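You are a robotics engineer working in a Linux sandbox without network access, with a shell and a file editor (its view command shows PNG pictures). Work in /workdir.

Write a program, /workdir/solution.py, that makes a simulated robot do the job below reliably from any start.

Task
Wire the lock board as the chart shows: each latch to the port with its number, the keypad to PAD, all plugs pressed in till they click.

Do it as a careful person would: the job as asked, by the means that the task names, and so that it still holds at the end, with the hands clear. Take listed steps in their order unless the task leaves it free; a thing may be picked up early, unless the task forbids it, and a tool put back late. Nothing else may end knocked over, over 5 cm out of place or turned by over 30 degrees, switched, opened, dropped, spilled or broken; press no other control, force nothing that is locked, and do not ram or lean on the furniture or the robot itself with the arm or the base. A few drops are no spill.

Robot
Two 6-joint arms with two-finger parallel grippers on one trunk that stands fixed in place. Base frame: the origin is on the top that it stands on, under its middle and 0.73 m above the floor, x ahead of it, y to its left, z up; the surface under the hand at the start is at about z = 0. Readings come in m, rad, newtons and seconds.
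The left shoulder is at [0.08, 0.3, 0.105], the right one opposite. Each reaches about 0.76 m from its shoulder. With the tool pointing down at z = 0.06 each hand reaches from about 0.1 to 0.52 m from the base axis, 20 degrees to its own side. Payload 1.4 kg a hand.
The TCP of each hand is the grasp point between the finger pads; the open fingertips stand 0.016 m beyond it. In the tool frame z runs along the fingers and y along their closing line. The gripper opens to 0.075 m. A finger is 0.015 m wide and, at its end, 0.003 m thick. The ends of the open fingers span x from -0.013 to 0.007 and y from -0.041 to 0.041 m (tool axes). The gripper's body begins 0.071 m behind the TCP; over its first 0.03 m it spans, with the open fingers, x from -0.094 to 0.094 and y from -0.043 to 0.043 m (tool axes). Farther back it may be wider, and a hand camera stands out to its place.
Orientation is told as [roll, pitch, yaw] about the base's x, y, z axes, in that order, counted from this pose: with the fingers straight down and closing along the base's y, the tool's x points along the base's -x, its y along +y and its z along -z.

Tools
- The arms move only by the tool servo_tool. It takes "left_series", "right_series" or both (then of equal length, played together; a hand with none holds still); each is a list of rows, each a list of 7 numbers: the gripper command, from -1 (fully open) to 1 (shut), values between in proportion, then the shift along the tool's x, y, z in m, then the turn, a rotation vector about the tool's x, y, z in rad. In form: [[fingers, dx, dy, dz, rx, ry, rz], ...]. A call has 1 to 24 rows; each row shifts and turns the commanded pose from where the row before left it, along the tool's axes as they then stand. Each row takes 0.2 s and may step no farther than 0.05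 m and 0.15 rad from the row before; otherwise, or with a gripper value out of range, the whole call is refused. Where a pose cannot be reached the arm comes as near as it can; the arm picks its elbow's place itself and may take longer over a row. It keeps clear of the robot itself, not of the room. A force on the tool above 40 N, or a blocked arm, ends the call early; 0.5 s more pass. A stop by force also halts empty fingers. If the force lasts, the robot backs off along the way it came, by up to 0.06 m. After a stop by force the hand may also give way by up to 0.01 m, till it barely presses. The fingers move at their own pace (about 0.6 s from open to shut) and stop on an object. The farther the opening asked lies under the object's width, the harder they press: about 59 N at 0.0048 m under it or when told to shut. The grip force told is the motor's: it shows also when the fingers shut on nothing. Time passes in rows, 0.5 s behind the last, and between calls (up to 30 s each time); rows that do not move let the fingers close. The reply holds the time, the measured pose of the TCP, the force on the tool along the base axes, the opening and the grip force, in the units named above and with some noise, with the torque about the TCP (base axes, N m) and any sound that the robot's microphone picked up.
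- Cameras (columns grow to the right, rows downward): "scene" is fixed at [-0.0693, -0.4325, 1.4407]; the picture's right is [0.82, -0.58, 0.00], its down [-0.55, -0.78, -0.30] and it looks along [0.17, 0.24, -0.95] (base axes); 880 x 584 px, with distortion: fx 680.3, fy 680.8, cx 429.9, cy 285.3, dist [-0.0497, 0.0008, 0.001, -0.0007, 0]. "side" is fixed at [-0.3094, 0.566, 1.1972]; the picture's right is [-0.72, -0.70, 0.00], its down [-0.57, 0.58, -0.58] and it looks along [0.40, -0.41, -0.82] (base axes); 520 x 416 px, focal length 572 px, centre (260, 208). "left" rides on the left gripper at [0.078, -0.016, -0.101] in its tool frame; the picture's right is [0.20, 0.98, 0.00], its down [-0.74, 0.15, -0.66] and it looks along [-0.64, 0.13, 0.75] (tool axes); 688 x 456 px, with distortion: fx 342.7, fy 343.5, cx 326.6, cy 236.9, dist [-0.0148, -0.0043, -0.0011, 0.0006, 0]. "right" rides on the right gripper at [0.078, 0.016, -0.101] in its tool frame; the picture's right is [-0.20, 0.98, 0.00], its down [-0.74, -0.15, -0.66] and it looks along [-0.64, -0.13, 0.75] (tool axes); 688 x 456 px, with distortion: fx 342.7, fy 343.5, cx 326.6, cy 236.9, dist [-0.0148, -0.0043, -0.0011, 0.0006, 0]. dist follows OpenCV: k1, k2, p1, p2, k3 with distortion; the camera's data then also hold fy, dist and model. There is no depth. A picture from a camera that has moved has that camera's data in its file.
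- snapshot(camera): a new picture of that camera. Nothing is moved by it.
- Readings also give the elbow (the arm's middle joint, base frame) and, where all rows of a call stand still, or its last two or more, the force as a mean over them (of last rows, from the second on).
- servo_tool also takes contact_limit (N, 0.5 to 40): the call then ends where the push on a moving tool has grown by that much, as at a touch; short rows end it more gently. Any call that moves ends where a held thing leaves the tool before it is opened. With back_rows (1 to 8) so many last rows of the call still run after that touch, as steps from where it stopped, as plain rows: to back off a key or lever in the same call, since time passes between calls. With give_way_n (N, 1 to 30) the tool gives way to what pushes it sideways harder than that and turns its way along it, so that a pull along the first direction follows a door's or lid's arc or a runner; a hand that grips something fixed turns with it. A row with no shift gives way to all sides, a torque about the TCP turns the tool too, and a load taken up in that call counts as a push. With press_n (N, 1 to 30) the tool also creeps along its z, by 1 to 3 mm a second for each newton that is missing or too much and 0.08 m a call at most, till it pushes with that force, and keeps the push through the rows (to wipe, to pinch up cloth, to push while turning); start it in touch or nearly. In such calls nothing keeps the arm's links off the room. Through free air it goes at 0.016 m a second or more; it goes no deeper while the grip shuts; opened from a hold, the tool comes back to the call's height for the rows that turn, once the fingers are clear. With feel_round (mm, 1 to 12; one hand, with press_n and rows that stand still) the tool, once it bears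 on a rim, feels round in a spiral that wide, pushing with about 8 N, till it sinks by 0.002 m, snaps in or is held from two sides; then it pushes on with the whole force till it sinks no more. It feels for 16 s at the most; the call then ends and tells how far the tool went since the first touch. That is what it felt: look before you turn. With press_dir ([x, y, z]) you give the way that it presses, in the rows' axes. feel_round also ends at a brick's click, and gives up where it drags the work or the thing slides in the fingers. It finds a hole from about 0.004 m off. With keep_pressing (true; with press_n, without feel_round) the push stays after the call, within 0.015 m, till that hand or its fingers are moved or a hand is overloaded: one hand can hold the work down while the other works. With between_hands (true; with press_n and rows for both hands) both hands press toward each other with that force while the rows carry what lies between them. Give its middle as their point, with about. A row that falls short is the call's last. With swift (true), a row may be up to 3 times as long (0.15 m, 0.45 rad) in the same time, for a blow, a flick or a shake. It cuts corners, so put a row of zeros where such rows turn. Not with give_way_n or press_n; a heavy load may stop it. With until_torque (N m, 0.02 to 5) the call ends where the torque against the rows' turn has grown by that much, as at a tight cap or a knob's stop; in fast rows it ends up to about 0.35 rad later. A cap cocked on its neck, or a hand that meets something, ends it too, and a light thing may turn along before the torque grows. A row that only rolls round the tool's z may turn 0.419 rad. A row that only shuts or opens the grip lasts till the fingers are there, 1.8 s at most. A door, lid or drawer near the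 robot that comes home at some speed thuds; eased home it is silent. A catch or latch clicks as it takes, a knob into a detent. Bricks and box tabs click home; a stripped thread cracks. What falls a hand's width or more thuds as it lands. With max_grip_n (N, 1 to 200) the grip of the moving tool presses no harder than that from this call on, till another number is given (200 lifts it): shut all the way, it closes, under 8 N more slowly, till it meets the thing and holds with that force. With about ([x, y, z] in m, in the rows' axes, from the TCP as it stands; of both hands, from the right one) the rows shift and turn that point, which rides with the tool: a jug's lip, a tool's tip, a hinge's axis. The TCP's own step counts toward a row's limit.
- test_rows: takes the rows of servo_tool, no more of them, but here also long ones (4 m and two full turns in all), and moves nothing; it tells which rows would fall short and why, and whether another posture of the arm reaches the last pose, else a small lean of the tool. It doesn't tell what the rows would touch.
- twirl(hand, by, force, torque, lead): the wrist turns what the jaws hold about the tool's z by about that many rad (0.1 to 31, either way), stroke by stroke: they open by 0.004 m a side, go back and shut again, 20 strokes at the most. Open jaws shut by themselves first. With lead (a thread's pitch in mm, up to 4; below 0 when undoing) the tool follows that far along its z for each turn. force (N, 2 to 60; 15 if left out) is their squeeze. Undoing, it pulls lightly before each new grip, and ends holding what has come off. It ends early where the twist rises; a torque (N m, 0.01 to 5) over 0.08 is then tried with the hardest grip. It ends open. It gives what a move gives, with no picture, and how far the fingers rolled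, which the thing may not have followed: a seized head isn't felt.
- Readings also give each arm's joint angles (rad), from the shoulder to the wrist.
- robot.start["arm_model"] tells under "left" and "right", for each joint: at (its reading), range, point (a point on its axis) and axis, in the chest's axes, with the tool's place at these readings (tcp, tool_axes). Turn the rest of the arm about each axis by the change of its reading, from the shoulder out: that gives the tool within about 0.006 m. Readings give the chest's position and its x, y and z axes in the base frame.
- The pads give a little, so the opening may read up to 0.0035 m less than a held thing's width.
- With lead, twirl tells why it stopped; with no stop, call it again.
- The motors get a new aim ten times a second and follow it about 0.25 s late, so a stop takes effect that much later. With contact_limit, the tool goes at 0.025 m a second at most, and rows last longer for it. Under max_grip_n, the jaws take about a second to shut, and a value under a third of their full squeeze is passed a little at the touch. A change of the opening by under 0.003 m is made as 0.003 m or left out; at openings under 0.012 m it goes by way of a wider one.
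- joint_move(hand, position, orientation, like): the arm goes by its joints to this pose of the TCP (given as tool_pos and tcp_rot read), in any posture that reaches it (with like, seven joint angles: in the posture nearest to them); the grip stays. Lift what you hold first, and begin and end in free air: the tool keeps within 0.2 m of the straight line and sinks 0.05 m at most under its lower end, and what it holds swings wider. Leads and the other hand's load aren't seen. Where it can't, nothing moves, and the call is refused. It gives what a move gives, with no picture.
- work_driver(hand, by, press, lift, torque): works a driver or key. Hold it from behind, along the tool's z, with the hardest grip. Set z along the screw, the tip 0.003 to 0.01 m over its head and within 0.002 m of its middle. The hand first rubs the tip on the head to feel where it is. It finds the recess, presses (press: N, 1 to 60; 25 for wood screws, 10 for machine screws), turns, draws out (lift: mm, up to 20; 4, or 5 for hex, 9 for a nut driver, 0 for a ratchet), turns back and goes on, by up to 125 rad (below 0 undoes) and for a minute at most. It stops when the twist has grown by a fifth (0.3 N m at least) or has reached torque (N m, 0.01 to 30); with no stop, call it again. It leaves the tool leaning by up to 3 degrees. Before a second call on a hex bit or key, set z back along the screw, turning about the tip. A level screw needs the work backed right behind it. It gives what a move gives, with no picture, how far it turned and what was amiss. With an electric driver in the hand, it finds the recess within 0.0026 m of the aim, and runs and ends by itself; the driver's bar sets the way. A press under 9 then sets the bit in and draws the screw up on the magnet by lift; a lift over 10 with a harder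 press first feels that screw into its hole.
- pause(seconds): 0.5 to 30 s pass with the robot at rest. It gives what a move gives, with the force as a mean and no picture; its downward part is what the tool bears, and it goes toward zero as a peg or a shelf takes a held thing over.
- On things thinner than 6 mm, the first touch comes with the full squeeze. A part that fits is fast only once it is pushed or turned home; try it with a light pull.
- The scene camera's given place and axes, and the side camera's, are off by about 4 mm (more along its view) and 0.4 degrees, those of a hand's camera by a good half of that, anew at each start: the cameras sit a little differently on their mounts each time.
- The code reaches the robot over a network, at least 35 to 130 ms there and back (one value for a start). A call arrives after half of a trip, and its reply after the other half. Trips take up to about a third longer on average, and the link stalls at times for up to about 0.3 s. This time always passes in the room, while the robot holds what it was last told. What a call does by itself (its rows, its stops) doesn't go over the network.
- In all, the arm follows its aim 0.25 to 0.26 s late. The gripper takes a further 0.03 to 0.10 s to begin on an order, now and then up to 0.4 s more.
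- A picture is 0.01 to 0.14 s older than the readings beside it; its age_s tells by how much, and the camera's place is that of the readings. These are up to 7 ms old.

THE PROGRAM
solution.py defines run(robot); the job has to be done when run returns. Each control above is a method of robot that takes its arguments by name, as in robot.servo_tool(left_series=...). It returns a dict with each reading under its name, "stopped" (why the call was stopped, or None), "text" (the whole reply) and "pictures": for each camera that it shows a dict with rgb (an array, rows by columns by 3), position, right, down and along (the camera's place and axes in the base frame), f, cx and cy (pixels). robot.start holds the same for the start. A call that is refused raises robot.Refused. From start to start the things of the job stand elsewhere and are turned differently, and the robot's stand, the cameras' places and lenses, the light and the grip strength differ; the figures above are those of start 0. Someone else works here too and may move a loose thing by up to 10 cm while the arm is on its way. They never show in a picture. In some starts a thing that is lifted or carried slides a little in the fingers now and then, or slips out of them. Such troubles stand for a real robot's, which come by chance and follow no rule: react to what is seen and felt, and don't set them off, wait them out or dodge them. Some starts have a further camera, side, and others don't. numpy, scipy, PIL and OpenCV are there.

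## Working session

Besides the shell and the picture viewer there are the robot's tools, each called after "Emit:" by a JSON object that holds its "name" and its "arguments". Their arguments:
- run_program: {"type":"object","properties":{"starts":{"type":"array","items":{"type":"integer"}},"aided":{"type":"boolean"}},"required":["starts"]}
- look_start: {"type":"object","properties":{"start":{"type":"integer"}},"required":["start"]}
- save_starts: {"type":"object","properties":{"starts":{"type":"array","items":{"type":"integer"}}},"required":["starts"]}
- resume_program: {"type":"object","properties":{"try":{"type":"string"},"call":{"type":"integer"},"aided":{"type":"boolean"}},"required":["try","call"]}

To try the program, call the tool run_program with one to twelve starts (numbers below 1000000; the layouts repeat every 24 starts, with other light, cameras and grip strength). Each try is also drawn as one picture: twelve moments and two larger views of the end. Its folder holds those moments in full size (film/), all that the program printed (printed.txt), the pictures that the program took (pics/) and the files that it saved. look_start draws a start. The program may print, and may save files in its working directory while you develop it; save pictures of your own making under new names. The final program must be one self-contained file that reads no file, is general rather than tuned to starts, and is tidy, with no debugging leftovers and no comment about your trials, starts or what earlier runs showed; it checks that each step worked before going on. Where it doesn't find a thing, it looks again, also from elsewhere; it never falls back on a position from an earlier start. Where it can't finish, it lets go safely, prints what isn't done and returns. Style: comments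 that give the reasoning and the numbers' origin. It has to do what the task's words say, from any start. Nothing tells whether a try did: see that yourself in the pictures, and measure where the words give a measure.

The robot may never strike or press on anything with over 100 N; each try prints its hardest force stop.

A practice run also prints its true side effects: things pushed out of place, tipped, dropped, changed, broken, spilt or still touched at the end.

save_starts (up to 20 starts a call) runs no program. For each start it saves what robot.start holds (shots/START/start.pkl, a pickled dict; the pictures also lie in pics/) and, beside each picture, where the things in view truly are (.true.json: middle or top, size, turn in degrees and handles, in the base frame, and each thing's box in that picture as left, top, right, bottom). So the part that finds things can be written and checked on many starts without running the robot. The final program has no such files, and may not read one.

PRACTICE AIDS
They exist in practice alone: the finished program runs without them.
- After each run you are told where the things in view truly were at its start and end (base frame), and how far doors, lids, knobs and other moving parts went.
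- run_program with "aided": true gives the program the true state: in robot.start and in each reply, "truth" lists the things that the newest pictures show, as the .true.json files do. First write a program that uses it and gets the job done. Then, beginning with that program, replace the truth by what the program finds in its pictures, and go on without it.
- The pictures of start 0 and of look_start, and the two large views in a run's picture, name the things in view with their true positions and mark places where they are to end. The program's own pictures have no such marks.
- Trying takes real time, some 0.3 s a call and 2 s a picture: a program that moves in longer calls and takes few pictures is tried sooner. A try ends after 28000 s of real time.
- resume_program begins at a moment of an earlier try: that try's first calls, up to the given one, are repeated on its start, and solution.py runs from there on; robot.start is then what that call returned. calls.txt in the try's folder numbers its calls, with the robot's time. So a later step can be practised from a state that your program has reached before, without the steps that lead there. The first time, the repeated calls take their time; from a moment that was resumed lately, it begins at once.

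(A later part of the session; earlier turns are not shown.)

```bash
cd /workdir; wc -l src/*; cat src/10_base.py src/20_plate.py
```

```text
   138 src/10_base.py
   288 src/20_plate.py
   287 src/30_plug.py
    69 src/33_cord.py
    60 src/35_fingers.py
   253 src/40_arm.py
   224 src/50_room.py
   179 src/60_plan.py
   605 src/70_job.py
    10 src/90_run.py
  2113 total
import contextlib
import copy
import itertools

import cv2
import numpy as np
from scipy.ndimage import map_coordinates
from scipy.spatial.distance import cdist
from scipy.spatial.transform import Rotation

# ---------------------------------------------------------------------------
# Rotations and the arms' kinematics
# ---------------------------------------------------------------------------

UP = np.array([0.0, 0.0, 1.0])
TOOL_DOWN = np.diag([-1.0, 1.0, -1.0])    # tool axes at roll = pitch = yaw = 0
SIDE = {"left": 1, "right": -1}

# Joint ranges and link sizes are those of robot.start["arm_model"]; the third joint is a dummy.
# The elbow is straight at 0.24 rad, where the arm loses its hold on the tool, so it stays bent.
Q_LOW = np.array([-2.583, -1.536, -1.0, 0.4, -1.536, 0.035, -2.059])
Q_HIGH = np.array([3.019, 2.059, 1.0, 3.054, 1.536, 3.107, 2.059])
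UPPER_ARM = 0.264
FOREARM = np.array([0.245, 0.0, 0.06])
WRIST_DROP = 0.074                        # from the wrist's pitch axis to its yaw axis
WRIST_TO_TCP = np.array([0.044, 0.0, 0.1663])


def rot_x(a):
    c, s = np.cos(a), np.sin(a)
    return np.array([[1, 0, 0], [0, c, -s], [0, s, c]])


def rot_y(a):
    c, s = np.cos(a), np.sin(a)
    return np.array([[c, 0, s], [0, 1, 0], [-s, 0, c]])


def rot_z(a):
    c, s = np.cos(a), np.sin(a)
    return np.array([[c, -s, 0], [s, c, 0], [0, 0, 1]])


def rot(vector):
    return cv2.Rodrigues(np.array(vector, float))[0]


def rot_vector(R):
    return Rotation.from_matrix(R).as_rotvec()


def norm(v):
    return float(np.linalg.norm(v))


def first(option):
    return option[0]


def heading(angle):
    return np.array([np.cos(angle), np.sin(angle), 0.0])


def tool_axes(facing, tilt=0.0):
    """Fingers down, the camera's side of the hand toward the heading `facing`.

    A positive tilt swings the fingertips toward that heading and so raises the camera.
    """
    return rot_z(facing + np.pi) @ rot_y(tilt) @ TOOL_DOWN


def facing_of(R):
    return np.arctan2(R[0, 1], -R[1, 1])


def arm_base(hand):
    return np.array([0.06, 0.3 * SIDE[hand], 0.105])


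def forward(hand, q):
    """TCP, tool axes and the joints' centres (shoulder, elbow, wrist pitch, wrist yaw)."""
    s = SIDE[hand]
    turn = rot_z(-s * q[0])
    fore = q[1] + q[3] - np.pi / 2
    wrist = turn @ rot_y(fore + q[4] - np.pi / 2)
    shoulder = arm_base(hand) + 0.02 * turn[:, 0]
    elbow = shoulder + turn @ rot_y(q[1])[:, 2] * UPPER_ARM
    pitch = elbow + turn @ rot_y(fore) @ FOREARM
    yaw = pitch - WRIST_DROP * wrist[:, 2]
    R = wrist @ rot_x(s * (q[5] - np.pi / 2)) @ rot_z(s * q[6]) @ TOOL_DOWN
    return yaw + R @ WRIST_TO_TCP, R, (shoulder, elbow, pitch, yaw)


def inverse(hand, p, R):
    """Joint angles (elbow up) for a pose, whatever their ranges; None if the arm is too short."""
    s = SIDE[hand]
    w = p - R @ WRIST_TO_TCP - arm_base(hand)
    azimuth = np.arctan2(w[1], w[0])
    M = rot_z(-azimuth) @ R @ TOOL_DOWN
    pitch = np.arctan2(M[0, 2], M[2, 2])
    u = np.hypot(w[0], w[1]) + WRIST_DROP * np.sin(pitch) - 0.02
    v = w[2] + WRIST_DROP * np.cos(pitch)
    a, b, d = UPPER_ARM, norm(FOREARM), np.hypot(u, v)
    if not 0.05 < d < a + b - 0.001:
        return None
    q1 = np.arctan2(u, v) - np.arccos((a * a + d * d - b * b) / (2 * a * d))
    q3 = np.pi - np.arccos((a * a + b * b - d * d) / (2 * a * b)) + np.arctan2(FOREARM[2], FOREARM[0])
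    return np.array([-s * azimuth, q1, 0.0, q3, pitch + np.pi - q1 - q3,
                     np.pi / 2 - s * np.arcsin(M[1, 2]), s * np.arctan2(M[1, 0], M[1, 1])])


def outreach(q):
    """How far the wrist is ahead of the arm's upright axis; on it, the arm can't follow the tool."""
    fore = q[1] + q[3] - np.pi / 2
    return 0.02 + UPPER_ARM * np.sin(q[1]) + rot_y(fore)[0] @ FOREARM + WRIST_DROP * np.cos(fore + q[4])


def joint_margin(q):
    return -1.0 if q is None else min(*(q - Q_LOW), *(Q_HIGH - q), 10 * (outreach(q) - 0.06))


def slope(function, x, step):
    """Jacobian by central differences; `step` is one number or one for each unknown."""
    step = np.broadcast_to(step, len(x))
    return np.array([(function(x + d) - function(x - d)) / (2 * h) for d, h in zip(np.diag(step), step)]).T


def robust_fit(misfit, x0, spread, scale, start=None, rounds=6):
    """Gauss-Newton fit of x, a priori x0 +- spread, in which misfits beyond `scale` fade out."""
    x = np.array(x0 if start is None else start, float)
    spread = np.asarray(spread, float)
    for _ in range(rounds):
        e, J = misfit(x), slope(misfit, x, spread * 0.02) * spread
        w = 1 / (scale ** 2 + e ** 2)
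        x += spread * np.linalg.solve(J.T @ (J * w[:, None]) + np.eye(len(x)), -J.T @ (w * e) - (x - x0) / spread)
    return x


# ---------------------------------------------------------------------------
# Pictures
# ---------------------------------------------------------------------------

class View:
    """A picture with its lens and the camera's pose (columns of R: right, down, along)."""

    def __init__(self, picture):
        self.rgb = np.ascontiguousarray(picture["rgb"])
        self.f = picture["f"]
        self.K = np.array([[self.f, 0, picture["cx"]], [0, picture.get("fy", self.f), picture["cy"]], [0, 0, 1.0]])
        self.dist = np.array(picture.get("dist", np.zeros(5)), float)
        u, _, vt = np.linalg.svd(np.array([picture[k] for k in ("right", "down", "along")]).T)
        self.R, self.t = u @ vt, np.array(picture["position"], float)
        self.free = np.ones(self.rgb.shape[:2], np.float32)     # 0 where the hand hides the room
        self.cues = {}

    def seen_from(self, pose):
        view = copy.copy(self)
        view.R, view.t = pose
        return view

    def project(self, points, pose=None):
        R, t = pose or (self.R, self.t)
        Q = (np.asarray(points, float) - t) @ R
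        z = np.maximum(Q[..., 2], 1e-3)
        x, y = np.clip(Q[..., 0] / z, -1.6, 1.6), np.clip(Q[..., 1] / z, -1.6, 1.6)
        k1, k2, p1, p2, k3 = self.dist
        r = x * x + y * y
        g = 1 + r * (k1 + r * (k2 + r * k3))
        uv = np.stack([self.K[0, 0] * (x * g + 2 * p1 * x * y + p2 * (r + 2 * x * x)) + self.K[0, 2],
                       self.K[1, 1] * (y * g + p1 * (r + 2 * y * y) + 2 * p2 * x * y) + self.K[1, 2]], -1)
        uv[Q[..., 2] < 1e-3] = -1e3
        return uv

    def rays(self, pixels):
        flat = cv2.undistortPoints(np.array(pixels, float).reshape(-1, 1, 2), self.K, self.dist).reshape(-1, 2)
        return np.c_[flat, np.ones(len(flat))] @ self.R.T

    def sample(self, image, points):
        return cv2.remap(image, self.project(points).astype(np.float32), None, cv2.INTER_LINEAR)

    def free_at(self, pixels):
        return map_coordinates(self.free, [pixels[:, 1], pixels[:, 0]], order=0) > 0.5

    def shows(self, points):
        return self.free_at(self.project(np.reshape(points, (-1, 3))))

    def balanced(self):
        """The picture without its colour cast: bench and plate, which fill most of it, are grey."""
        if "grey" not in self.cues:
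            image = cv2.GaussianBlur(self.rgb.astype(np.float32), (0, 0), 0.6)
            some = image[::6, ::6].reshape(-1, 3)
            level = some.mean(1)
            grey = some[(level > 60) & (np.ptp(some, axis=1) < 0.25 * level)]
            if len(grey) > 50:
                image /= np.median(grey / grey.mean(1, keepdims=True), 0)
            self.cues["grey"] = image
        return self.cues["grey"]

    def colour(self, kind):
        """+1 on red or blue, -1 off it, 0 where the hand hides the room."""
        if kind not in self.cues:
            share = colour_share(cv2.GaussianBlur(self.balanced(), (0, 0), 0.6), kind)
            self.cues[kind] = np.clip((share - 0.25) / 0.1, -1, 1)
        return np.where(self.free > 0, self.cues[kind], np.maximum(self.cues[kind], 0))


def colour_share(rgb, kind):
    """How red or blue a colour is, whatever the light; the last terms cancel yellow and teal."""
    r, g, b = np.moveaxis(rgb, -1, 0)
    if kind == "red":
        return (r - g - np.maximum(g - b - 4, 0)) / (r + 7)
    return 1.6 * (b - g - 0.5 * np.maximum(2 * g - r - b, 0)) / (b + 7)


def hull(pixels):
    return cv2.convexHull(pixels.astype(np.float32), clockwise=False)[:, 0].astype(float)


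def outside(polygon, pixels):
    """Distance of pixels outside a convex polygon; negative within."""
    edge = np.roll(polygon, -1, 0) - polygon
    normal = np.c_[edge[:, 1], -edge[:, 0]] / (np.linalg.norm(edge, axis=1)[:, None] + 1e-9)
    return (pixels @ normal.T - (polygon * normal).sum(1)).max(1)


def along_outline(polygon, spacing, corner):
    """Points along a convex polygon, `corner` pixels clear of its corners, with outward normals."""
    rows = [np.zeros((0, 4))]
    for a, b in zip(polygon, np.roll(polygon, -1, 0)):
        length = norm(b - a)
        d = (b - a) / max(length, 1e-9)
        rows += [np.r_[a + s * d, d[1], -d[0]][None] for s in np.arange(corner, min(length, 400) - corner, spacing)]
    rows = np.vstack(rows)
    return rows[:, :2], rows[:, 2:]


def profiles(image, points, normals, steps, order=1):
    at = points[:, None] + normals[:, None] * steps[:, None]
    return map_coordinates(image, [at[..., 1], at[..., 0]], order=order)


def masked_match(image, mask, template, noise):
    """Normalised correlation over the unmasked pixels; 0 where most of the pattern is hidden."""
    def corr(a, b):
        return cv2.matchTemplate(a, b, cv2.TM_CCORR)

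    T, I, ones = template - template.mean(), (image - image.mean()) * mask, np.ones_like(template)
    n, sum_i, sum_t = corr(mask, ones) + 1e-3, corr(I, ones), corr(mask, T)
    var_i = np.maximum(corr(I * I, ones) - sum_i ** 2 / n, 0)
    var_t = np.maximum(corr(mask, T * T) - sum_t ** 2 / n, 0)
    score = (corr(I, T) - sum_i * sum_t / n) / np.sqrt((var_i + n * noise ** 2) * var_t + 1e-3)
    return np.where(var_t > 0.55 * (T * T).sum(), score, 0)


def peak(score):
    """Row and column of the maximum to a fraction of a pixel, and its height (0 on the rim)."""
    i, j = np.unravel_index(score.argmax(), score.shape)
    if not (0 < i < score.shape[0] - 1 and 0 < j < score.shape[1] - 1):
        return i, j, 0.0

    def vertex(a, b, c):
        return 0.5 * (a - c) / min(a - 2 * b + c, -1e-9)

    return i + vertex(*score[i - 1:i + 2, j]), j + vertex(*score[i, j - 1:j + 2]), score[i, j]


# ---------------------------------------------------------------------------
# The lock board
# ---------------------------------------------------------------------------
# Sizes in mm, measured on the part by photogrammetry. The origin lies midway between ports 2
# and 5, x toward the chart, y to the left. Board, latches and keypad end in one plane, TOP.

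TOP = 0.018
PORT = {n: (42 - 42 * ((n - 1) % 3), 28 if n <= 3 else -28) for n in range(1, 7)}
LATCH = {n: (62 - 80 * ((n - 1) // 2), 150 if n % 2 else -150) for n in range(1, 7)}
PAD, KEYPAD = (-82, 0), (-165, -97)
SOCKETS = {"keypad": KEYPAD, "PAD": PAD, **{f"latch {n}": LATCH[n] for n in LATCH},
           **{f"port {n}": PORT[n] for n in PORT}}
# The blue lead may lie on the red ones, so it goes first. Far latches go before near ones,
# whose cords would arch in the hand's way.
WIRING = [("blue", "keypad", "PAD")] + [("red", f"latch {n}", f"port {n}") for n in (2, 4, 6, 1, 3, 5)]
# Boxes as centre x, y and half sizes.
PLATE_BOX = (-48, 0, 155, 225)
BOARD_BOX = (-9, 0, 95, 70)
KEYPAD_BOX = (-164.5, -135, 26.5, 55)
LATCH_BOX = {n: (x, 167 * np.sign(y), 26, 35) for n, (x, y) in LATCH.items()}
# The print's letters as strokes (right, down) in hundredths of their height.
STROKES = {
    "1": [[-23, -27, 5, -41, 3, 41], [-23, 44, 28, 44]],
    "2": [[-24, -28, -14, -40, 3, -42, 18, -37, 24, -21, 17, -6, -16, 24, -28, 41, 26, 41]],
    "3": [[-24, -30, -12, -40, 3, -42, 19, -35, 23, -21, 9, -1, -3, -1, 10, -1, 25, 18, 20, 35, 1, 42,
           -16, 39, -26, 28]],
    "4": [[17, 45, 15, -44, -33, 22, 31, 25]],
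    "5": [[22, -42, -21, -41, -23, -2, 3, -9, 20, -3, 27, 18, 19, 36, 3, 42, -13, 40, -25, 30]],
    "6": [[21, -33, 10, -41, -6, -41, -19, -31, -26, -5, -21, 27, -11, 39, 4, 42, 19, 35, 26, 18, 20, 0,
           7, -7, -17, -2, -22, 12]],
    "7": [[-23, -40, 24, -39, -1, 8, -9, 37]],
    "8": [[-5, -2, -14, -5, -22, -23, -16, -36, 0, -40, 15, -36, 23, -25, 12, -3, -15, 0, -25, 21, -18, 36,
           0, 41, 18, 36, 25, 20, 18, 6, 9, -3]],
    "9": [[-20, 32, -10, 38, 4, 39, 18, 30, 24, 9, 20, -26, 12, -37, -2, -40, -18, -35, -24, -17, -19, 0,
           -7, 7, 15, 3, 23, -12]],
    "0": [[-5, -39, -18, -31, -24, -1, -18, 33, 1, 41, 18, 32, 24, 2, 19, -30, 6, -39, -5, -39]],
    "P": [[-30, 40, -31, -41, 11, -40, 25, -33, 30, -19, 25, -1, 9, 6, -30, 7]],
    "A": [[-36, 41, 1, -46, 36, 42], [-24, 18, 24, 17]],
    "D": [[-32, 39, -33, -40, 6, -39, 27, -26, 33, 1, 25, 28, 6, 39, -35, 39]],
}
MAP_X, MAP_Y, MAP_STEP = 130.0, 250.0, 0.4      # the drawing's upper left corner and pixel size
PLATE_MATCH = 0.24                              # the drawing's correlation with other things stays under this


def draw_plate():
    """The plate seen from above, and its landmarks as boxes that each hold a distinct pattern."""
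    fine = MAP_STEP / 3
    image = np.full((round(360 / fine), round(500 / fine), 3), 125, np.uint8)
    marks = []

    def pixel(x, y):
        return round((MAP_Y - y) / fine) + 1, round((MAP_X - x) / fine) + 1

    def box(x, y, a, b, colour):
        cv2.rectangle(image, pixel(x + a, y + b), pixel(x - a, y - b), colour, -1)

    def disc(x, y, radius, colour):
        cv2.circle(image, pixel(x, y), round(radius / fine), colour, -1)

    def letter(name, x, y, height):
        for s in STROKES[name]:
            line = [pixel(x - v * height / 100, y - u * height / 100) for u, v in zip(s[::2], s[1::2])]
            cv2.polylines(image, [np.array(line)], False, (225,) * 3, round(0.186 * height / fine))

    black = (38,) * 3
    box(*PLATE_BOX, (195,) * 3)
    box(*BOARD_BOX, (40, 115, 58))
    box(*KEYPAD_BOX, (45,) * 3)
    box(71.7, 0, 9.5, 19.6, black)                          # the chip
    for s in (1, -1):
        box(73, 49 * s, 6, 6.9, (200, 175, 115))            # gold pads
        marks += [(73, 49 * s, 10, 11), (71.7, 12 * s, 12.5, 12)]
    for n in range(1, 7):
        raised = {1: 0.5, 4: 0.75}.get(n, 0.0)              # these two stand a little high
        x, y = PORT[n]
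        disc(x, y, 3.9, (140,) * 3)
        disc(x, y, 3.1, black)
        letter(str(n), x + raised, 54 * np.sign(y) + 0.27, 20)
        marks += [(x, y, 7, 7), (x, 54 * np.sign(y), 13, 11)]
        x, y = LATCH[n]
        box(*LATCH_BOX[n], (175,) * 3)
        disc(x, y, 3.1, black)
        box(x, 184 * np.sign(y), 14.7, 11.7, (40, 95, 108))
        letter(str(n), x + raised, 184 * np.sign(y) + 0.2, 24.6)
        marks += [(x, y, 7, 7), (x, 184 * np.sign(y), 17.5, 14.5)]
    for x, y in (PAD, KEYPAD):
        box(x, y, 7.2, 5.3, (150,) * 3)
        box(x, y, 6.4, 4.5, black)
        marks.append((x, y, 10.5, 8.5))
    for name, y in zip("PAD", (-25.2, -34.6, -46.6)):
        letter(name, -82, y, 11.5)
    marks.append((-82, -36, 9, 19))
    for n, name in enumerate("1234567890"):
        x, y = -153.2 - 21.8 * (n // 5), -120.8 - 14.48 * (n % 5)
        box(x, y - 0.3, 8.4, 6.1, (75,) * 3)
        letter(name, x, y, 9.4 if n < 6 else 10)
        marks.append((x, y, 9.5, 7))
    return cv2.resize(image, None, fx=1 / 3, fy=1 / 3, interpolation=cv2.INTER_AREA), marks


PLATE_MAP, MARKS = draw_plate()
MARK_MAP = cv2.GaussianBlur(PLATE_MAP[..., 1].astype(np.float32), (0, 0), 1.0)


class Plate:
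    """Where the plate stands in the base frame."""

    def __init__(self, x, y, yaw):
        self.origin, self.yaw, self.R = np.array([x, y, TOP]), yaw, rot_z(yaw)

    def point(self, x, y, z=0.0):
        return self.origin + np.stack(np.broadcast_arrays(x, y, z), -1) @ self.R.T / 1000

    def local(self, points):
        return (points - self.origin) @ self.R * 1000

    def marks_in(self, view, reach):
        """The landmarks found within `reach` mm of where they are expected: points and pixels."""
        grey = view.rgb[..., 1].astype(np.float32)
        leads = np.maximum(view.colour("red"), view.colour("blue")) > 0.2
        free = view.free * (1 - cv2.dilate(leads.astype(np.float32), np.ones((5, 5))))
        points, pixels = [], []
        for x, y, a, b in MARKS:
            if not view.shows(self.point(x, y))[0]:
                continue
            i, j, a, b, n = (round(v / MAP_STEP) for v in (MAP_X - x, MAP_Y - y, a, b, reach))
            rows, cols = np.mgrid[i - a - n:i + a + n + 1, j - b - n:j + b + n + 1]
            grid = self.point(MAP_X - rows * MAP_STEP, MAP_Y - cols * MAP_STEP)
            mask = (view.sample(free, grid) > 0.99).astype(np.float32)
            di, dj, score = peak(masked_match(view.sample(grey, grid), mask,
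                                              MARK_MAP[i - a:i + a + 1, j - b:j + b + 1], 4.0))
            if score > 0.7:
                points.append(self.point(x, y))
                pixels.append(view.project(self.point(x - (di - n) * MAP_STEP, y - (dj - n) * MAP_STEP)))
        return np.reshape(points, (-1, 3)), np.reshape(pixels, (-1, 2))


def plate_pattern(rgb):
    """Greenness and lightness against the surroundings; both bear shade and exposure."""
    level = np.log(rgb.astype(np.float32) + 12)
    pattern = np.dstack([1.5 * np.maximum(level[..., 1] - level[..., 0] - 0.1, 0), level.mean(2)])
    return pattern - cv2.GaussianBlur(pattern, (0, 0), 6)


def search_plate(view, centre=(0.4, 0.05), reach=(0.15, 0.35), yaw=0.0):
    """Score and Plate for the best match within `reach` (x, y) of `centre` and 12 degrees of `yaw`."""
    step = 2.0
    small = cv2.resize(PLATE_MAP, None, fx=MAP_STEP / step, fy=MAP_STEP / step, interpolation=cv2.INTER_AREA)
    template, image = plate_pattern(small), cv2.GaussianBlur(view.balanced(), (0, 0), 0.8)
    n, m = (round(r * 1000 / step) for r in reach)
    rows, cols = np.mgrid[-n:small.shape[0] + n, -m:small.shape[1] + m]
    edge, matches = (step - MAP_STEP) / 2, []
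    for turn in yaw + np.radians(np.arange(-12, 13, 2)):
        guess = Plate(centre[0], centre[1], turn)
        grid = guess.point(MAP_X - edge - rows * step, MAP_Y - edge - cols * step)
        seen = cv2.erode((view.sample(view.free, grid) > 0.99).astype(np.float32), np.ones((5, 5)))
        pattern = plate_pattern(view.sample(image, grid)) * seen[..., None]
        i, j, score = peak(cv2.matchTemplate(pattern, template, cv2.TM_CCORR_NORMED))
        matches.append((score, Plate(*guess.point((n - i) * step, (m - j) * step)[:2], turn)))
    return max(matches, key=first)
```

```bash
cd /workdir; cat src/70_job.py | head -520
```

```text
# ---------------------------------------------------------------------------
# The job
# ---------------------------------------------------------------------------

HIGH, LOW = 0.16, 0.10          # the TCP's height on its way: over the cords, or with a lead that is tied
SURE = 0.6                      # the share of a plug's outline that has to agree; a cord reaches 0.57
HARD = 13                       # the cost from which a way to a socket is better avoided; 8 is usual
TRIES = 12                      # for each socket
LIGHT_GRIP = 1.5                # N: holds a plug, yet lets 2 to 4 N at its nose turn it


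def off_ray(view, through, point):
    """How far a point lies from the line of sight through another."""
    return norm(np.cross(point - view.t, through - view.t)) / norm(through - view.t)


def among(place, places):
    return any(norm(place - other) < 0.015 for other in places)


def around(*places):
    return np.vstack([place + ring(0.035, 0)[::2] for place in places])


class Job:
    def __init__(self, robot):
        self.robot = robot
        self.arms = {hand: Arm(robot, hand) for hand in SIDE}
        self.room = None
        self.active = None          # the arm that is away from its rest
        self.spots = []             # where the scene camera sees red or blue that no hand has looked at
        self.spares = []            # the unused leads' plugs, as they lay when the last lead was taken
        self.taken_from = None      # the pose at which the plug in the hand was taken
        self.sighted = set()        # the hands that have found themselves by the plate
        self.tries = dict.fromkeys(SOCKETS, 0)
        self.laid_out = set()       # the sockets for which a free end has been laid out

    # -- getting about

    def prepare(self):
        """Find the plate, the chart and the leads. The arms hide one part at the start and another at rest."""
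        pictures = self.robot.start["pictures"]
        views = [View(pictures["scene"])]
        match = search_plate(views[0])
        if match[0] < PLATE_MATCH and "side" in pictures:
            match = max(match, search_plate(View(pictures["side"])), key=first)
        self.room = Room(match[1], self.arms)
        for arm in sorted(self.arms.values(), key=lambda arm: -self.room.route(arm, self.room.rest(arm), HIGH)[1]):
            self.park(arm)
        views.append(self.overview())
        match = max(match, search_plate(views[1]), key=first)
        for y, arm in itertools.product((0.2, 0.0), self.arms.values()):
            if match[0] < PLATE_MATCH:
                _, pose, _ = self.room.viewpoint(arm, around(np.array([0.35, y * SIDE[arm.hand], 0.0])))
                self.travel(arm, pose, HIGH)
                match = max(match, search_plate(arm.picture()), key=first)
                self.park(arm)
        if match[0] < PLATE_MATCH:
            raise Setback("the lock board is not in sight")
        self.room.plate = match[1]
        self.room.chart = find_chart(views, self.room.plate)
        self.spots = [spot for view in views for spot in self.spots_in(view)]

    def overview(self):
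        return View(self.robot.snapshot(camera="scene")["pictures"]["scene"])

    def spots_in(self, view):
        """Kind and place of whatever is red or blue and as thick as a plug, 4 to 14 pixels from afar."""
        spots = []
        for kind in SHAPE:
            depth = cv2.distanceTransform((view.colour(kind) > 0).astype(np.uint8), cv2.DIST_L2, 5)
            rows, cols = np.nonzero((depth >= cv2.dilate(depth, np.ones((5, 5)))) & (depth > 1.9) & (depth < 7))
            if len(rows):
                rays = view.rays(np.c_[cols, rows])
                places = view.t + rays * (0.007 - view.t[2]) / rays[:, 2:]
                spots += [(kind, place) for place in places if self.room.on_bench(place)]
        return spots

    def travel(self, arm, pose, height):
        goal = arm.joints_for(*pose)
        arm.check_reach([goal])
        self.go(arm, goal, height)
        # 35 mm short means a pull of 10 N, as by a cord that has caught on something.
        if norm(arm.pose[0] - pose[0]) > 0.035:
            raise Setback(f"something holds the {arm.hand} hand back")

    def go(self, arm, goal, height):
        joints, gap = self.room.route(arm, goal, height)
        if gap < 0:
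            # No lean clears that line, so go by way of the rest, where the arm is drawn in.
            between = self.room.rest(arm)
            between[0] = arm.q[0]
            arm.through(self.room.route(arm, between, height)[0])
            joints, _ = self.room.route(arm, goal, height)
        arm.through(joints)

    def park(self, arm):
        arm.open_to(FULL_OPENING)
        self.go(arm, self.room.rest(arm), HIGH)

    def use(self, arm):
        """Only one arm is out at a time. Before its first work it finds itself by the plate."""
        if self.active not in (None, arm):
            self.park(self.active)
        self.active = arm
        earlier = []
        while arm.hand not in self.sighted:
            _, pose, ray = self.room.viewpoint(arm, around(self.room.plate.point(-20, 50 * SIDE[arm.hand])), earlier)
            if pose is None or len(earlier) > 4:
                raise Setback(f"the {arm.hand} hand does not see the plate")
            earlier.append(ray)
            self.travel(arm, pose, HIGH)
            if arm.sight_plate(arm.picture(), self.room.plate):
                self.sighted.add(arm.hand)

    def look(self, arm):
        view = arm.picture()
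        arm.sight_plate(view, self.room.plate)
        return view

    # -- finding plugs

    def look_at(self, points, earlier):
        """A picture of those points by the hand that gets there best, from a new side."""
        options = [(*self.room.viewpoint(arm, points, earlier), arm) for arm in self.arms.values()]
        _, pose, ray, arm = min(options, key=lambda option: option[0] + 1.5 * (option[3] is not self.active))
        if pose is None:
            return None
        earlier.append(ray)
        self.use(arm)
        arm.open_to(FULL_OPENING)
        self.travel(arm, pose, HIGH)
        return self.look(arm)

    def loose_in(self, view, kind, centre, radius, height=0.012):
        """The plugs near `centre` that are in no socket."""
        def wanted(place):
            return norm(place - centre) < radius and all(
                off_ray(view, place, other.place) > 0.009 for other in self.room.seated.values() if other.kind == kind)

        return [plug for plug in plugs_in(view, kind, wanted, self.room.ground_at, height)
                if plug.quality > SURE and -0.015 < plug.place[2] < 0.1 and self.room.on_bench(plug.place)
                and not self.room.seems_seated(plug)]

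    def remember(self, view, kind, centre, radius):
        """Bring the list of loose plugs up to date for the part of the bench that the view shows well."""
        def shown(place):
            return (norm(place - centre) < radius and norm(place - view.t) < 0.42
                    and view.shows(place + 0.02 * CORNERS * [1, 1, 0]).all())

        def better(new):
            """A partly hidden plug may seem to stand on end; then an earlier, clearer fit counts."""
            same = [old for old in self.room.loose if old.kind == kind and off_ray(view, new.place, old.place) < 0.01]
            return new if new.flat else max([new, *same], key=lambda plug: plug.quality)

        found = [better(new) for new in self.loose_in(view, kind, centre, radius)]
        self.room.loose = [old for old in self.room.loose if old.kind != kind or not shown(old.place)
                           and all(norm(old.place - new.place) > 0.025 for new in found)] + found
        self.spots = [(colour, place) for colour, place in self.spots if colour != kind or not shown(place)]

    def best_of(self, plugs, socket):
        """Cost, Planner and Grasp: the cheapest way to get one of the plugs into the socket."""
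        plate, best = self.room.plate, (np.inf, None, None)
        hole = plate.point(*SOCKETS[socket])
        for plug in sorted(plugs, key=lambda plug: norm(plug.place - hole)):
            # A plug that is left behind near the chart tends to be dragged against it.
            left = max([plate.local(other.place)[0] - 75 for other in plugs if are_mates(plug, other)] + [0])
            for arm in self.arms.values():
                extra = 12 * norm(plug.place - hole) + 0.06 * left + 0.5 * (arm is not self.active)
                planner = Planner(self.room, arm, plug.kind, socket, plug.place)
                cost, grasp = planner.grasp(plug, best[0] - extra)
                best = min(best, (cost + extra, planner, grasp), key=first)
        return best

    def find_spare(self, kind, socket):
        """Planner and Grasp for the best plug of an unused lead."""
        plate, hole = self.room.plate, self.room.plate.point(*SOCKETS[socket])
        side = np.sign(SOCKETS[socket][1])
        beside = [plate.point(x, s * y, -11) for s in (side, -side) for y in (290, 460) for x in (-200, 0)]
        earlier = []
        for search in range(2 + len(beside)):
            if search == 1:
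                self.rest()
                self.spots = self.spots_in(self.overview())
            while True:
                spots = [place for colour, place in self.spots
                         if colour == kind and (search > 0 or plate.local(place)[1] * side > 0)]
                if not spots:
                    break
                near = min(spots, key=lambda place: norm(place - hole))
                group = [place for place in spots if norm(place - near) < 0.2]
                target = (np.min(group, 0) + np.max(group, 0)) / 2
                view = self.look_at(np.array(group), [])
                self.spots = [spot for spot in self.spots if spot[1] is not near]
                if view:
                    self.remember(view, kind, target, 0.3)
            view = self.look_at(around(beside[search - 2]), earlier) if search > 1 else None
            if view:
                self.remember(view, kind, beside[search - 2], 0.3)
            best = self.best_of([plug for plug in self.room.loose if plug.kind == kind], socket)
            if best[1]:
                return best[1:]
        raise Setback(f"no {kind} lead is in reach for {socket}")

    def follow_cord(self, anchor):
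        """The free plug on the cord of a seated one, or None."""
        def near(place):
            return norm(place - anchor.place) < 0.34

        kind, views, earlier, stale = anchor.kind, [], [], list(self.room.loose)
        spares = [plug.place for plug in self.spares if plug.kind == kind and near(plug.place)]
        # The free end has trailed along from where the lead lay, and mostly ends within 0.2 m.
        back = (anchor.source - anchor.place) * [1, 1, 0]
        points = around(anchor.place, anchor.place + 0.04 * UP + 0.06 * anchor.trail,
                        anchor.place * [1, 1, 0] + back * 0.18 / max(norm(back), 0.18))
        for looks in range(6):
            view = self.look_at(points, earlier)
            if view:
                views = views[-2:] + [view]
                self.remember(view, kind, anchor.place, 0.36)
            if len(views) < 2:
                continue
            ends = [plug for plug in self.room.loose if plug.kind == kind and near(plug.place)]
            cord, misfits = trace_cord(views, self.room.plate, anchor, ends)
            # The right end mostly misfits by 0.3 to 1, any other by far more than 1.5.
            fitting = [end for end, misfit in zip(ends, misfits) if misfit < 1.2]
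            if len(fitting) == 1:
                return fitting[0]
            # Where much of the cord is hidden, the trace fails. But if the unused leads are seen to
            # lie as before, the one other plug is the end; one of those plugs may have been this lead's.
            seen = [plug for plug in ends if plug not in stale]
            others = [plug for plug in seen
                      if not among(plug.place, spares) and not any(are_mates(plug, other) for other in ends)]
            unsure = [place for place in spares if not among(place, [plug.place for plug in seen])]
            unsure += [place for colour, place in self.spots if colour == kind and near(place)]
            if len(others) == 1 and len(unsure) <= (looks > 3):
                return others[0]
            if others and looks % 2:
                points = around(anchor.place, *unsure, *[plug.place for plug in others])
            else:
                points = around(*cord[::12], cord[-1])
        return None

    def track(self, view, plug):
        """The same plug in a new picture."""
        if plug in self.room.seated.values():
            return plug
        others = [other.place for other in self.room.loose if other is not plug]
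        seen = [either_side(view, refine_plug(view, plug.kind, plug.pose, plug.flat, plug.ground))]
        if seen[0].quality < 0.78:
            seen += [new for new in self.loose_in(view, plug.kind, plug.place, 0.06, plug.place[2] - plug.ground)
                     if all(norm(new.place - other) > min(0.015, norm(new.place - plug.place)) for other in others)]
        new = max(seen, key=lambda new: new.quality - 4 * norm(new.place - plug.place))
        self.room.loose = [other for other in self.room.loose if other is not plug]
        if new.quality < 0.5 or self.room.seems_seated(new):
            raise Setback("the plug is no longer where it was")
        self.room.loose.append(new)
        return new

    # -- handling a plug

    def approach(self, planner, grasp):
        """Close in on a plug with a new look at each stage; gives the Grasp as revised, and its pose."""
        arm, plug = planner.arm, grasp.plug
        self.use(arm)
        arm.open_to(PICK_OPENINGS[0])
        self.travel(arm, backed(grasp.pose(plug), 0.055), HIGH)
        near = 0                                # how many looks were taken from just over the plug
        for looks in range(8):
            plug = self.track(self.look(arm), plug)
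            if not looks or not grasp.suits(plug):
                grasp = planner.grasp(plug, near=grasp.axes)[1] or grasp
            if not grasp.suits(plug):
                raise Setback("the plug can't be taken as it lies")
            pose = grasp.pose(plug)
            turn = norm(rot_vector(arm.pose[1].T @ pose[1]))
            off = norm((pose[1].T @ (arm.at(GRIP) - pose[0]) - GRIP)[:2]) + 0.015 * turn
            if off > (0.016 if near else 0.025) or turn > 0.6:
                arm.move(backed(arm.pose, 0.02))
                self.travel(arm, backed(pose, 0.055), LOW)
                near = 0
            elif near and off < grasp.opening / 2 - 0.0085 + 0.002 * (near - 1):
                return grasp, pose
            else:
                arm.open_to(grasp.opening)
                arm.move(*[backed(pose, by) for by in ((0.018,) if near else (0.03, 0.018))], step=0.012)
                near += 1
        raise Setback("the plug keeps moving")

    def pick(self, planner, grasp):
        """Take a plug and lift it, out of its socket if it is in one; gives it as held."""
        arm, room = planner.arm, self.room
        grasp, pose = self.approach(planner, grasp)
        seated = grasp.plug in room.seated.values()
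        arm.move(backed(pose, 0.007), pose, step=0.008)
        arm.settle(pose, GRIP, 0.002, 1)
        miss = pose[0] + pose[1] @ GRIP - arm.at(GRIP)
        if miss @ pose[1][:, 2] > 0.004:
            # A cord under the fingers holds the soft arm off, so it is pressed down with up to 5 N.
            arm.bear([pose], GRIP, min(SPRING, 5 / norm(miss)) * miss)
        # A finger that meets something fixed at full speed strikes it hard; under 8 N they shut slowly.
        arm.open_to(0)
        for squeeze in (7, 15, 30, 200) if seated else (7, 200):
            arm.wait(max_grip_n=squeeze)
        self.check_grip(arm)
        room.loose = [other for other in room.loose
                      if norm(other.place - arm.at(GRIP)) > 0.015 and not are_mates(grasp.plug, other)]
        if seated:
            self.pull_out(arm, grasp, pose)
        self.taken_from = pose
        arm.through([room.raised(arm, pose[0][2] + 0.05)])
        return self.see_held(arm, Held(planner.kind, arm.span > 0.0144, grasp.held.place, grasp.held.angle), 0.006, 0.45)

    def pull_out(self, arm, grasp, pose):
        """A plug comes out of its socket at about 9 N, and is heard to."""
        for force in (10, 15):
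            arm.bear([shifted(pose, 0.012 * UP)], grasp.held.tip, force * UP, 4)
            if "pop" in arm.heard:
                arm.heard = ""
                self.room.seated = {socket: plug for socket, plug in self.room.seated.items() if plug is not grasp.plug}
                return
        raise Setback("the plug does not come out")

    @staticmethod
    def check_grip(arm):
        """The body's sides measure 14 and 15 mm; a cord that is caught with it adds more."""
        if not 0.0132 < arm.span < 0.0156:
            raise Setback("the fingers hold no plug by its body")

    def glance(self, arm, guess, shift=0.003, turn=0.2):
        """Quality and pose of the plug in the fingers. A cord that crosses it may suggest a wrong pose,
        so one far from the guess has to fit clearly better."""
        self.check_grip(arm)
        view = self.look(arm).seen_from(arm.mount)
        near = fit_held(view, guess, shift, turn)
        wide = fit_held(view, guess, 0.009, 0.7) if near[0] < 0.6 else near
        return wide if wide[0] > near[0] + 0.1 else near

    def see_held(self, arm, guess, *doubt):
        """The plug in the fingers. If a cord hides it, the hand rises and swivels for another look."""
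        quality, held = self.glance(arm, guess, *doubt)
        if quality < 0.55:
            p, R = shifted(arm.pose, 0.025 * UP)
            arm.move((p, R))
            arm.through([max((arm.joints_for(p, rot_z(by) @ R) for by in (0.5, -0.5)), key=joint_margin)])
            quality, held = max(self.glance(arm, guess, *doubt), (quality, held), key=first)
        if quality < 0.4:
            raise Setback("the plug sits badly in the fingers")
        return held

    def turn(self, planner, turn, height):
        """Turn the plug in the fingers against a wall, step by step; gives it as then held."""
        arm = planner.arm
        self.travel(arm, shifted(turn.pose(turn.held, turn.held, 0.004), 0.022 * UP), height)
        held, force = self.see_held(arm, turn.held), 4.0
        for steps in itertools.count():
            left = turn.sense * (held.angle - turn.angle)
            now, then = (planner.insertion(plug)[0] for plug in (held, turned(held, turn.angle)))
            if left < np.radians(6) or now < then + turn_risk(held):
                break
            if steps == 7 or force > 10:
                self.room.failed.append(arm.pose)
                break
            aim = turned(held, held.angle - turn.sense * left / np.ceil(left / np.radians(25)))
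            start, (p, R) = turn.pose(held, aim, 0.004), turn.pose(aim, aim)
            arm.move(shifted(start, 0.016 * UP), start, step=0.012, max_grip_n=LIGHT_GRIP)
            arm.settle(start, held.tip, 0.002, 2)
            arm.bear([turn.pose(held, aim), (p, R)], held.tip, force * turn.way)
            # By how much the hand has fallen short tells what force was lacking.
            force += SPRING * (p + R @ held.tip - arm.at(held.tip)) @ turn.way
            # The wall hides the plug's front, so the look is taken over it.
            clear = shifted(arm.pose, -0.003 * turn.way)
            arm.move(clear, shifted(clear, 0.018 * UP))
            held = self.see_held(arm, turned(held, (held.angle + 2 * aim.angle) / 3), 0.004, 0.35)
        arm.move(shifted(arm.pose, 0.012 * UP), max_grip_n=200)
        return held

    def gauged(self, arm, held):
        """The plug that stands on the board's level, seen anew if it shows well.

        A picture tells the line of sight to it well but its distance only to 1.5 mm. Weighed
        against the arm's 0.7 mm in height, a tip that seems 1 mm too high is 1 mm farther off.
        """
        _, held = max(self.glance(arm, held), (0.45, held), key=first)
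        sight, down = (held.place - arm.mount[1]) / norm(held.place - arm.mount[1]), -arm.pose[1][2]
        high = np.clip(arm.at(held.tip)[2] - TOP, -0.006, 0.006)
        return held.at(held.place + high * (sight + (1 - sight @ down) * down), held.angle)

    def enter(self, arm, held, facing, hole, aside):
        """Stand the plug beside the socket, then on it, each time corrected by the last miss.

        Gives the plug as held once its tip has sunk into the socket's mouth, else None.
        """
        pose = upright_pose(held, facing, hole + aside)
        landing, above = arm.joints_for(*pose), arm.joints_for(*shifted(pose, 0.014 * UP))
        arm.check_reach([landing, above])
        descent = landing - above
        arm.land(landing, descent, held.tip)
        held, aim = self.gauged(arm, held), hole
        # What is left in doubt is mostly the distance from the camera, so the search runs that way.
        search = iter([(-2.5, 0), (2.5, 0), (0, 2.2), (0, -2.2), (-4.5, 0), (4.5, 0)] * 2)
        for attempt in range(9):
            goal = arm.joints_for(*upright_pose(held, facing, np.r_[aim[:2], arm.at(held.tip)[2]]))
            arm.check_reach([goal])
            landing = landing + goal - arm.q
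            arm.land(landing, descent, held.tip)
            self.look(arm)
            tip = arm.at(held.tip)
            if tip[2] < TOP - 0.0009 and norm((tip - hole)[:2]) < 0.006:
                return held
            if norm((tip - aim)[:2]) < 0.0013:
                aim = hole + rot_z(facing)[:, :2] @ next(search) / 1000
        return None

    def push(self, arm, held, facing, hole):
        """Push the plug home in steps of force; tells whether it clicked."""
        clicks = arm.heard.count("snap")
        # A plug snaps in at 15 to 22 N, 9 mm deep; from about 27 N on it slides in the fingers.
        for force in (18, 26):
            # The jolt of the click may set off the stop at 40 N, which does no harm.
            with contextlib.suppress(Setback):
                arm.bear([upright_pose(held, facing, hole - 0.009 * UP)], held.tip, -force * UP, 6)
            if arm.heard.count("snap") > clicks:
                break
        arm.send([(arm.command + arm.q) / 2, arm.q])
        return arm.heard.count("snap") > clicks

    def insert(self, arm, socket, held, facing, height):
        hole = self.room.plate.point(*SOCKETS[socket])
        # The flat to touch lies clear of the socket: beside a round one, along a blue one, off the keys.
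        aside = 0.009 * heading(facing + np.pi / 2) if held.kind == "red" else 0.014 * self.room.plate.R[:, 0]
        self.travel(arm, upright_pose(held, facing, hole + aside + 0.03 * UP), height)
        for side in (1, -1, 1):
            held = self.see_held(arm, held)
            entered = self.enter(arm, held, facing, hole, side * aside)
            if entered and self.push(arm, entered, facing, hole):
                return
            arm.move(shifted(arm.pose, 0.02 * UP), step=0.005)
        raise Setback(f"the plug does not click into {socket}")

    def release(self, arm):
        arm.open_to(RELEASE_OPENING)
        for _ in range(3):
            arm.wait(2, max_grip_n=200)
            if arm.opening > 0.022:
                break
        self.taken_from = None
        arm.move(shifted(arm.pose, 0.02 * UP), backed(shifted(arm.pose, 0.02 * UP), 0.025), step=0.015)
        # A cord may be looped round the fingers. It slips off as they rise, but not once they are wide open.
        arm.through([self.room.raised(arm, HIGH - 0.02)])

    def end_cost(self, kind, place, hole, socket):
        """The cost of bringing a free end into `socket` that has trailed to `place` from the plug in `hole`."""
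        x, y, _ = place - hole
        return self.best_of([Plug(kind, lying(*place[:2], np.arctan2(y, x), place[2] + 0.007))], socket)[0]

    def trails_badly(self, planner, socket):
        """Whether a lead from afar would leave its free end hard to take; that trails 0.15 to 0.2 m behind."""
        back = (planner.source - planner.hole) * [1, 1, 0]
        return norm(back) > 0.25 and any(
            self.end_cost(planner.kind, planner.hole * [1, 1, 0] + far * back / norm(back), planner.hole, socket) > HARD
            for far in (0.15, 0.2))

    def laying(self, planner, socket):
        """A good place to let the free end down for `socket`, and the joint angles that do so; or None."""
        (places, clear), hole, options = self.room.open_ground(), planner.hole, []
        goal, far = self.room.plate.point(*SOCKETS[socket]), np.linalg.norm((places - hole)[:, :2], axis=1)
        # The plug comes down within about 40 mm of the aim. A cord that gets caught on its way pulls plugs out.
        worth = np.minimum(clear, 0.05) - [self.room.detour(hole + 0.013 * UP, place, goal + 0.013 * UP) / 2 for place in places]
        worth[(far < 0.11) | (far > 0.19)] = -1
        for _ in range(8):
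            k = worth.argmax()
            # The lead hangs 0.27 m long: it passes over the other cords from 0.39 m and lies down from 0.25 m.
            joints = self.room.hanging(planner.arm, places[k], (0.39, 0.32, 0.25))
            if joints:
                options.append((min(self.end_cost(planner.kind, places[k], hole, socket), 20) - 150 * worth[k], places[k], joints))
            worth[np.linalg.norm(places - places[k], axis=1) < 0.05] = -1
        return min(options, key=first)[1:] if options else None

    def lay_out(self, tied, socket):
        """For a free end that is out of sight or reach: pull the lead out of `tied`, lay it out and plug it in again."""
        _, planner, grasp = self.best_of([self.room.seated[tied]], tied)
        laying = planner and self.laying(planner, socket)
        if not laying:
            raise Setback(f"the lead in {tied} can't be laid out")
        self.seat(planner, tied, self.pick(planner, grasp), LOW, laying)

    def connect(self, kind, socket, other):
        """Put a plug into the socket: the free end of the lead in the socket `other`, or else a new lead's."""
        if other in self.room.seated:
            end = self.follow_cord(self.room.seated[other]) if self.tries[socket] % 4 else None
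            cost, planner, grasp = self.best_of([end] if end else [], socket)
            # A grasp that barely fits is worth the risk only once the lead has been laid out.
            if cost > (2 * HARD if socket in self.laid_out else HARD):
                self.laid_out.add(socket)
                self.room.loose = [plug for plug in self.room.loose if plug is not end]
                self.lay_out(other, socket)
            else:
                self.seat(planner, socket, self.pick(planner, grasp), LOW)
        else:
            planner, grasp = self.find_spare(kind, socket)
            held = self.pick(planner, grasp)
            self.spares = list(self.room.loose)
            self.seat(planner, socket, held, HIGH, self.trails_badly(planner, other) and self.laying(planner, other))

    def seat(self, planner, socket, held, height, laying=None):
        """Turn the held plug upright, lay the lead out if that is asked for, and push the plug home."""
        arm, kind = planner.arm, planner.kind
        planner.obstacles = self.room.obstacles(arm)
        for _ in range(3):
            _, turn = planner.way(held)
            if turn:
                held, height = self.turn(planner, turn, height), LOW
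        if laying:
            planner.source, joints = laying
        _, facing = planner.insertion(held)
        if facing is None:
            raise Setback("the plug can't be pushed in as it is held")
        if laying:
            self.go(arm, joints[0], 0.39)
```

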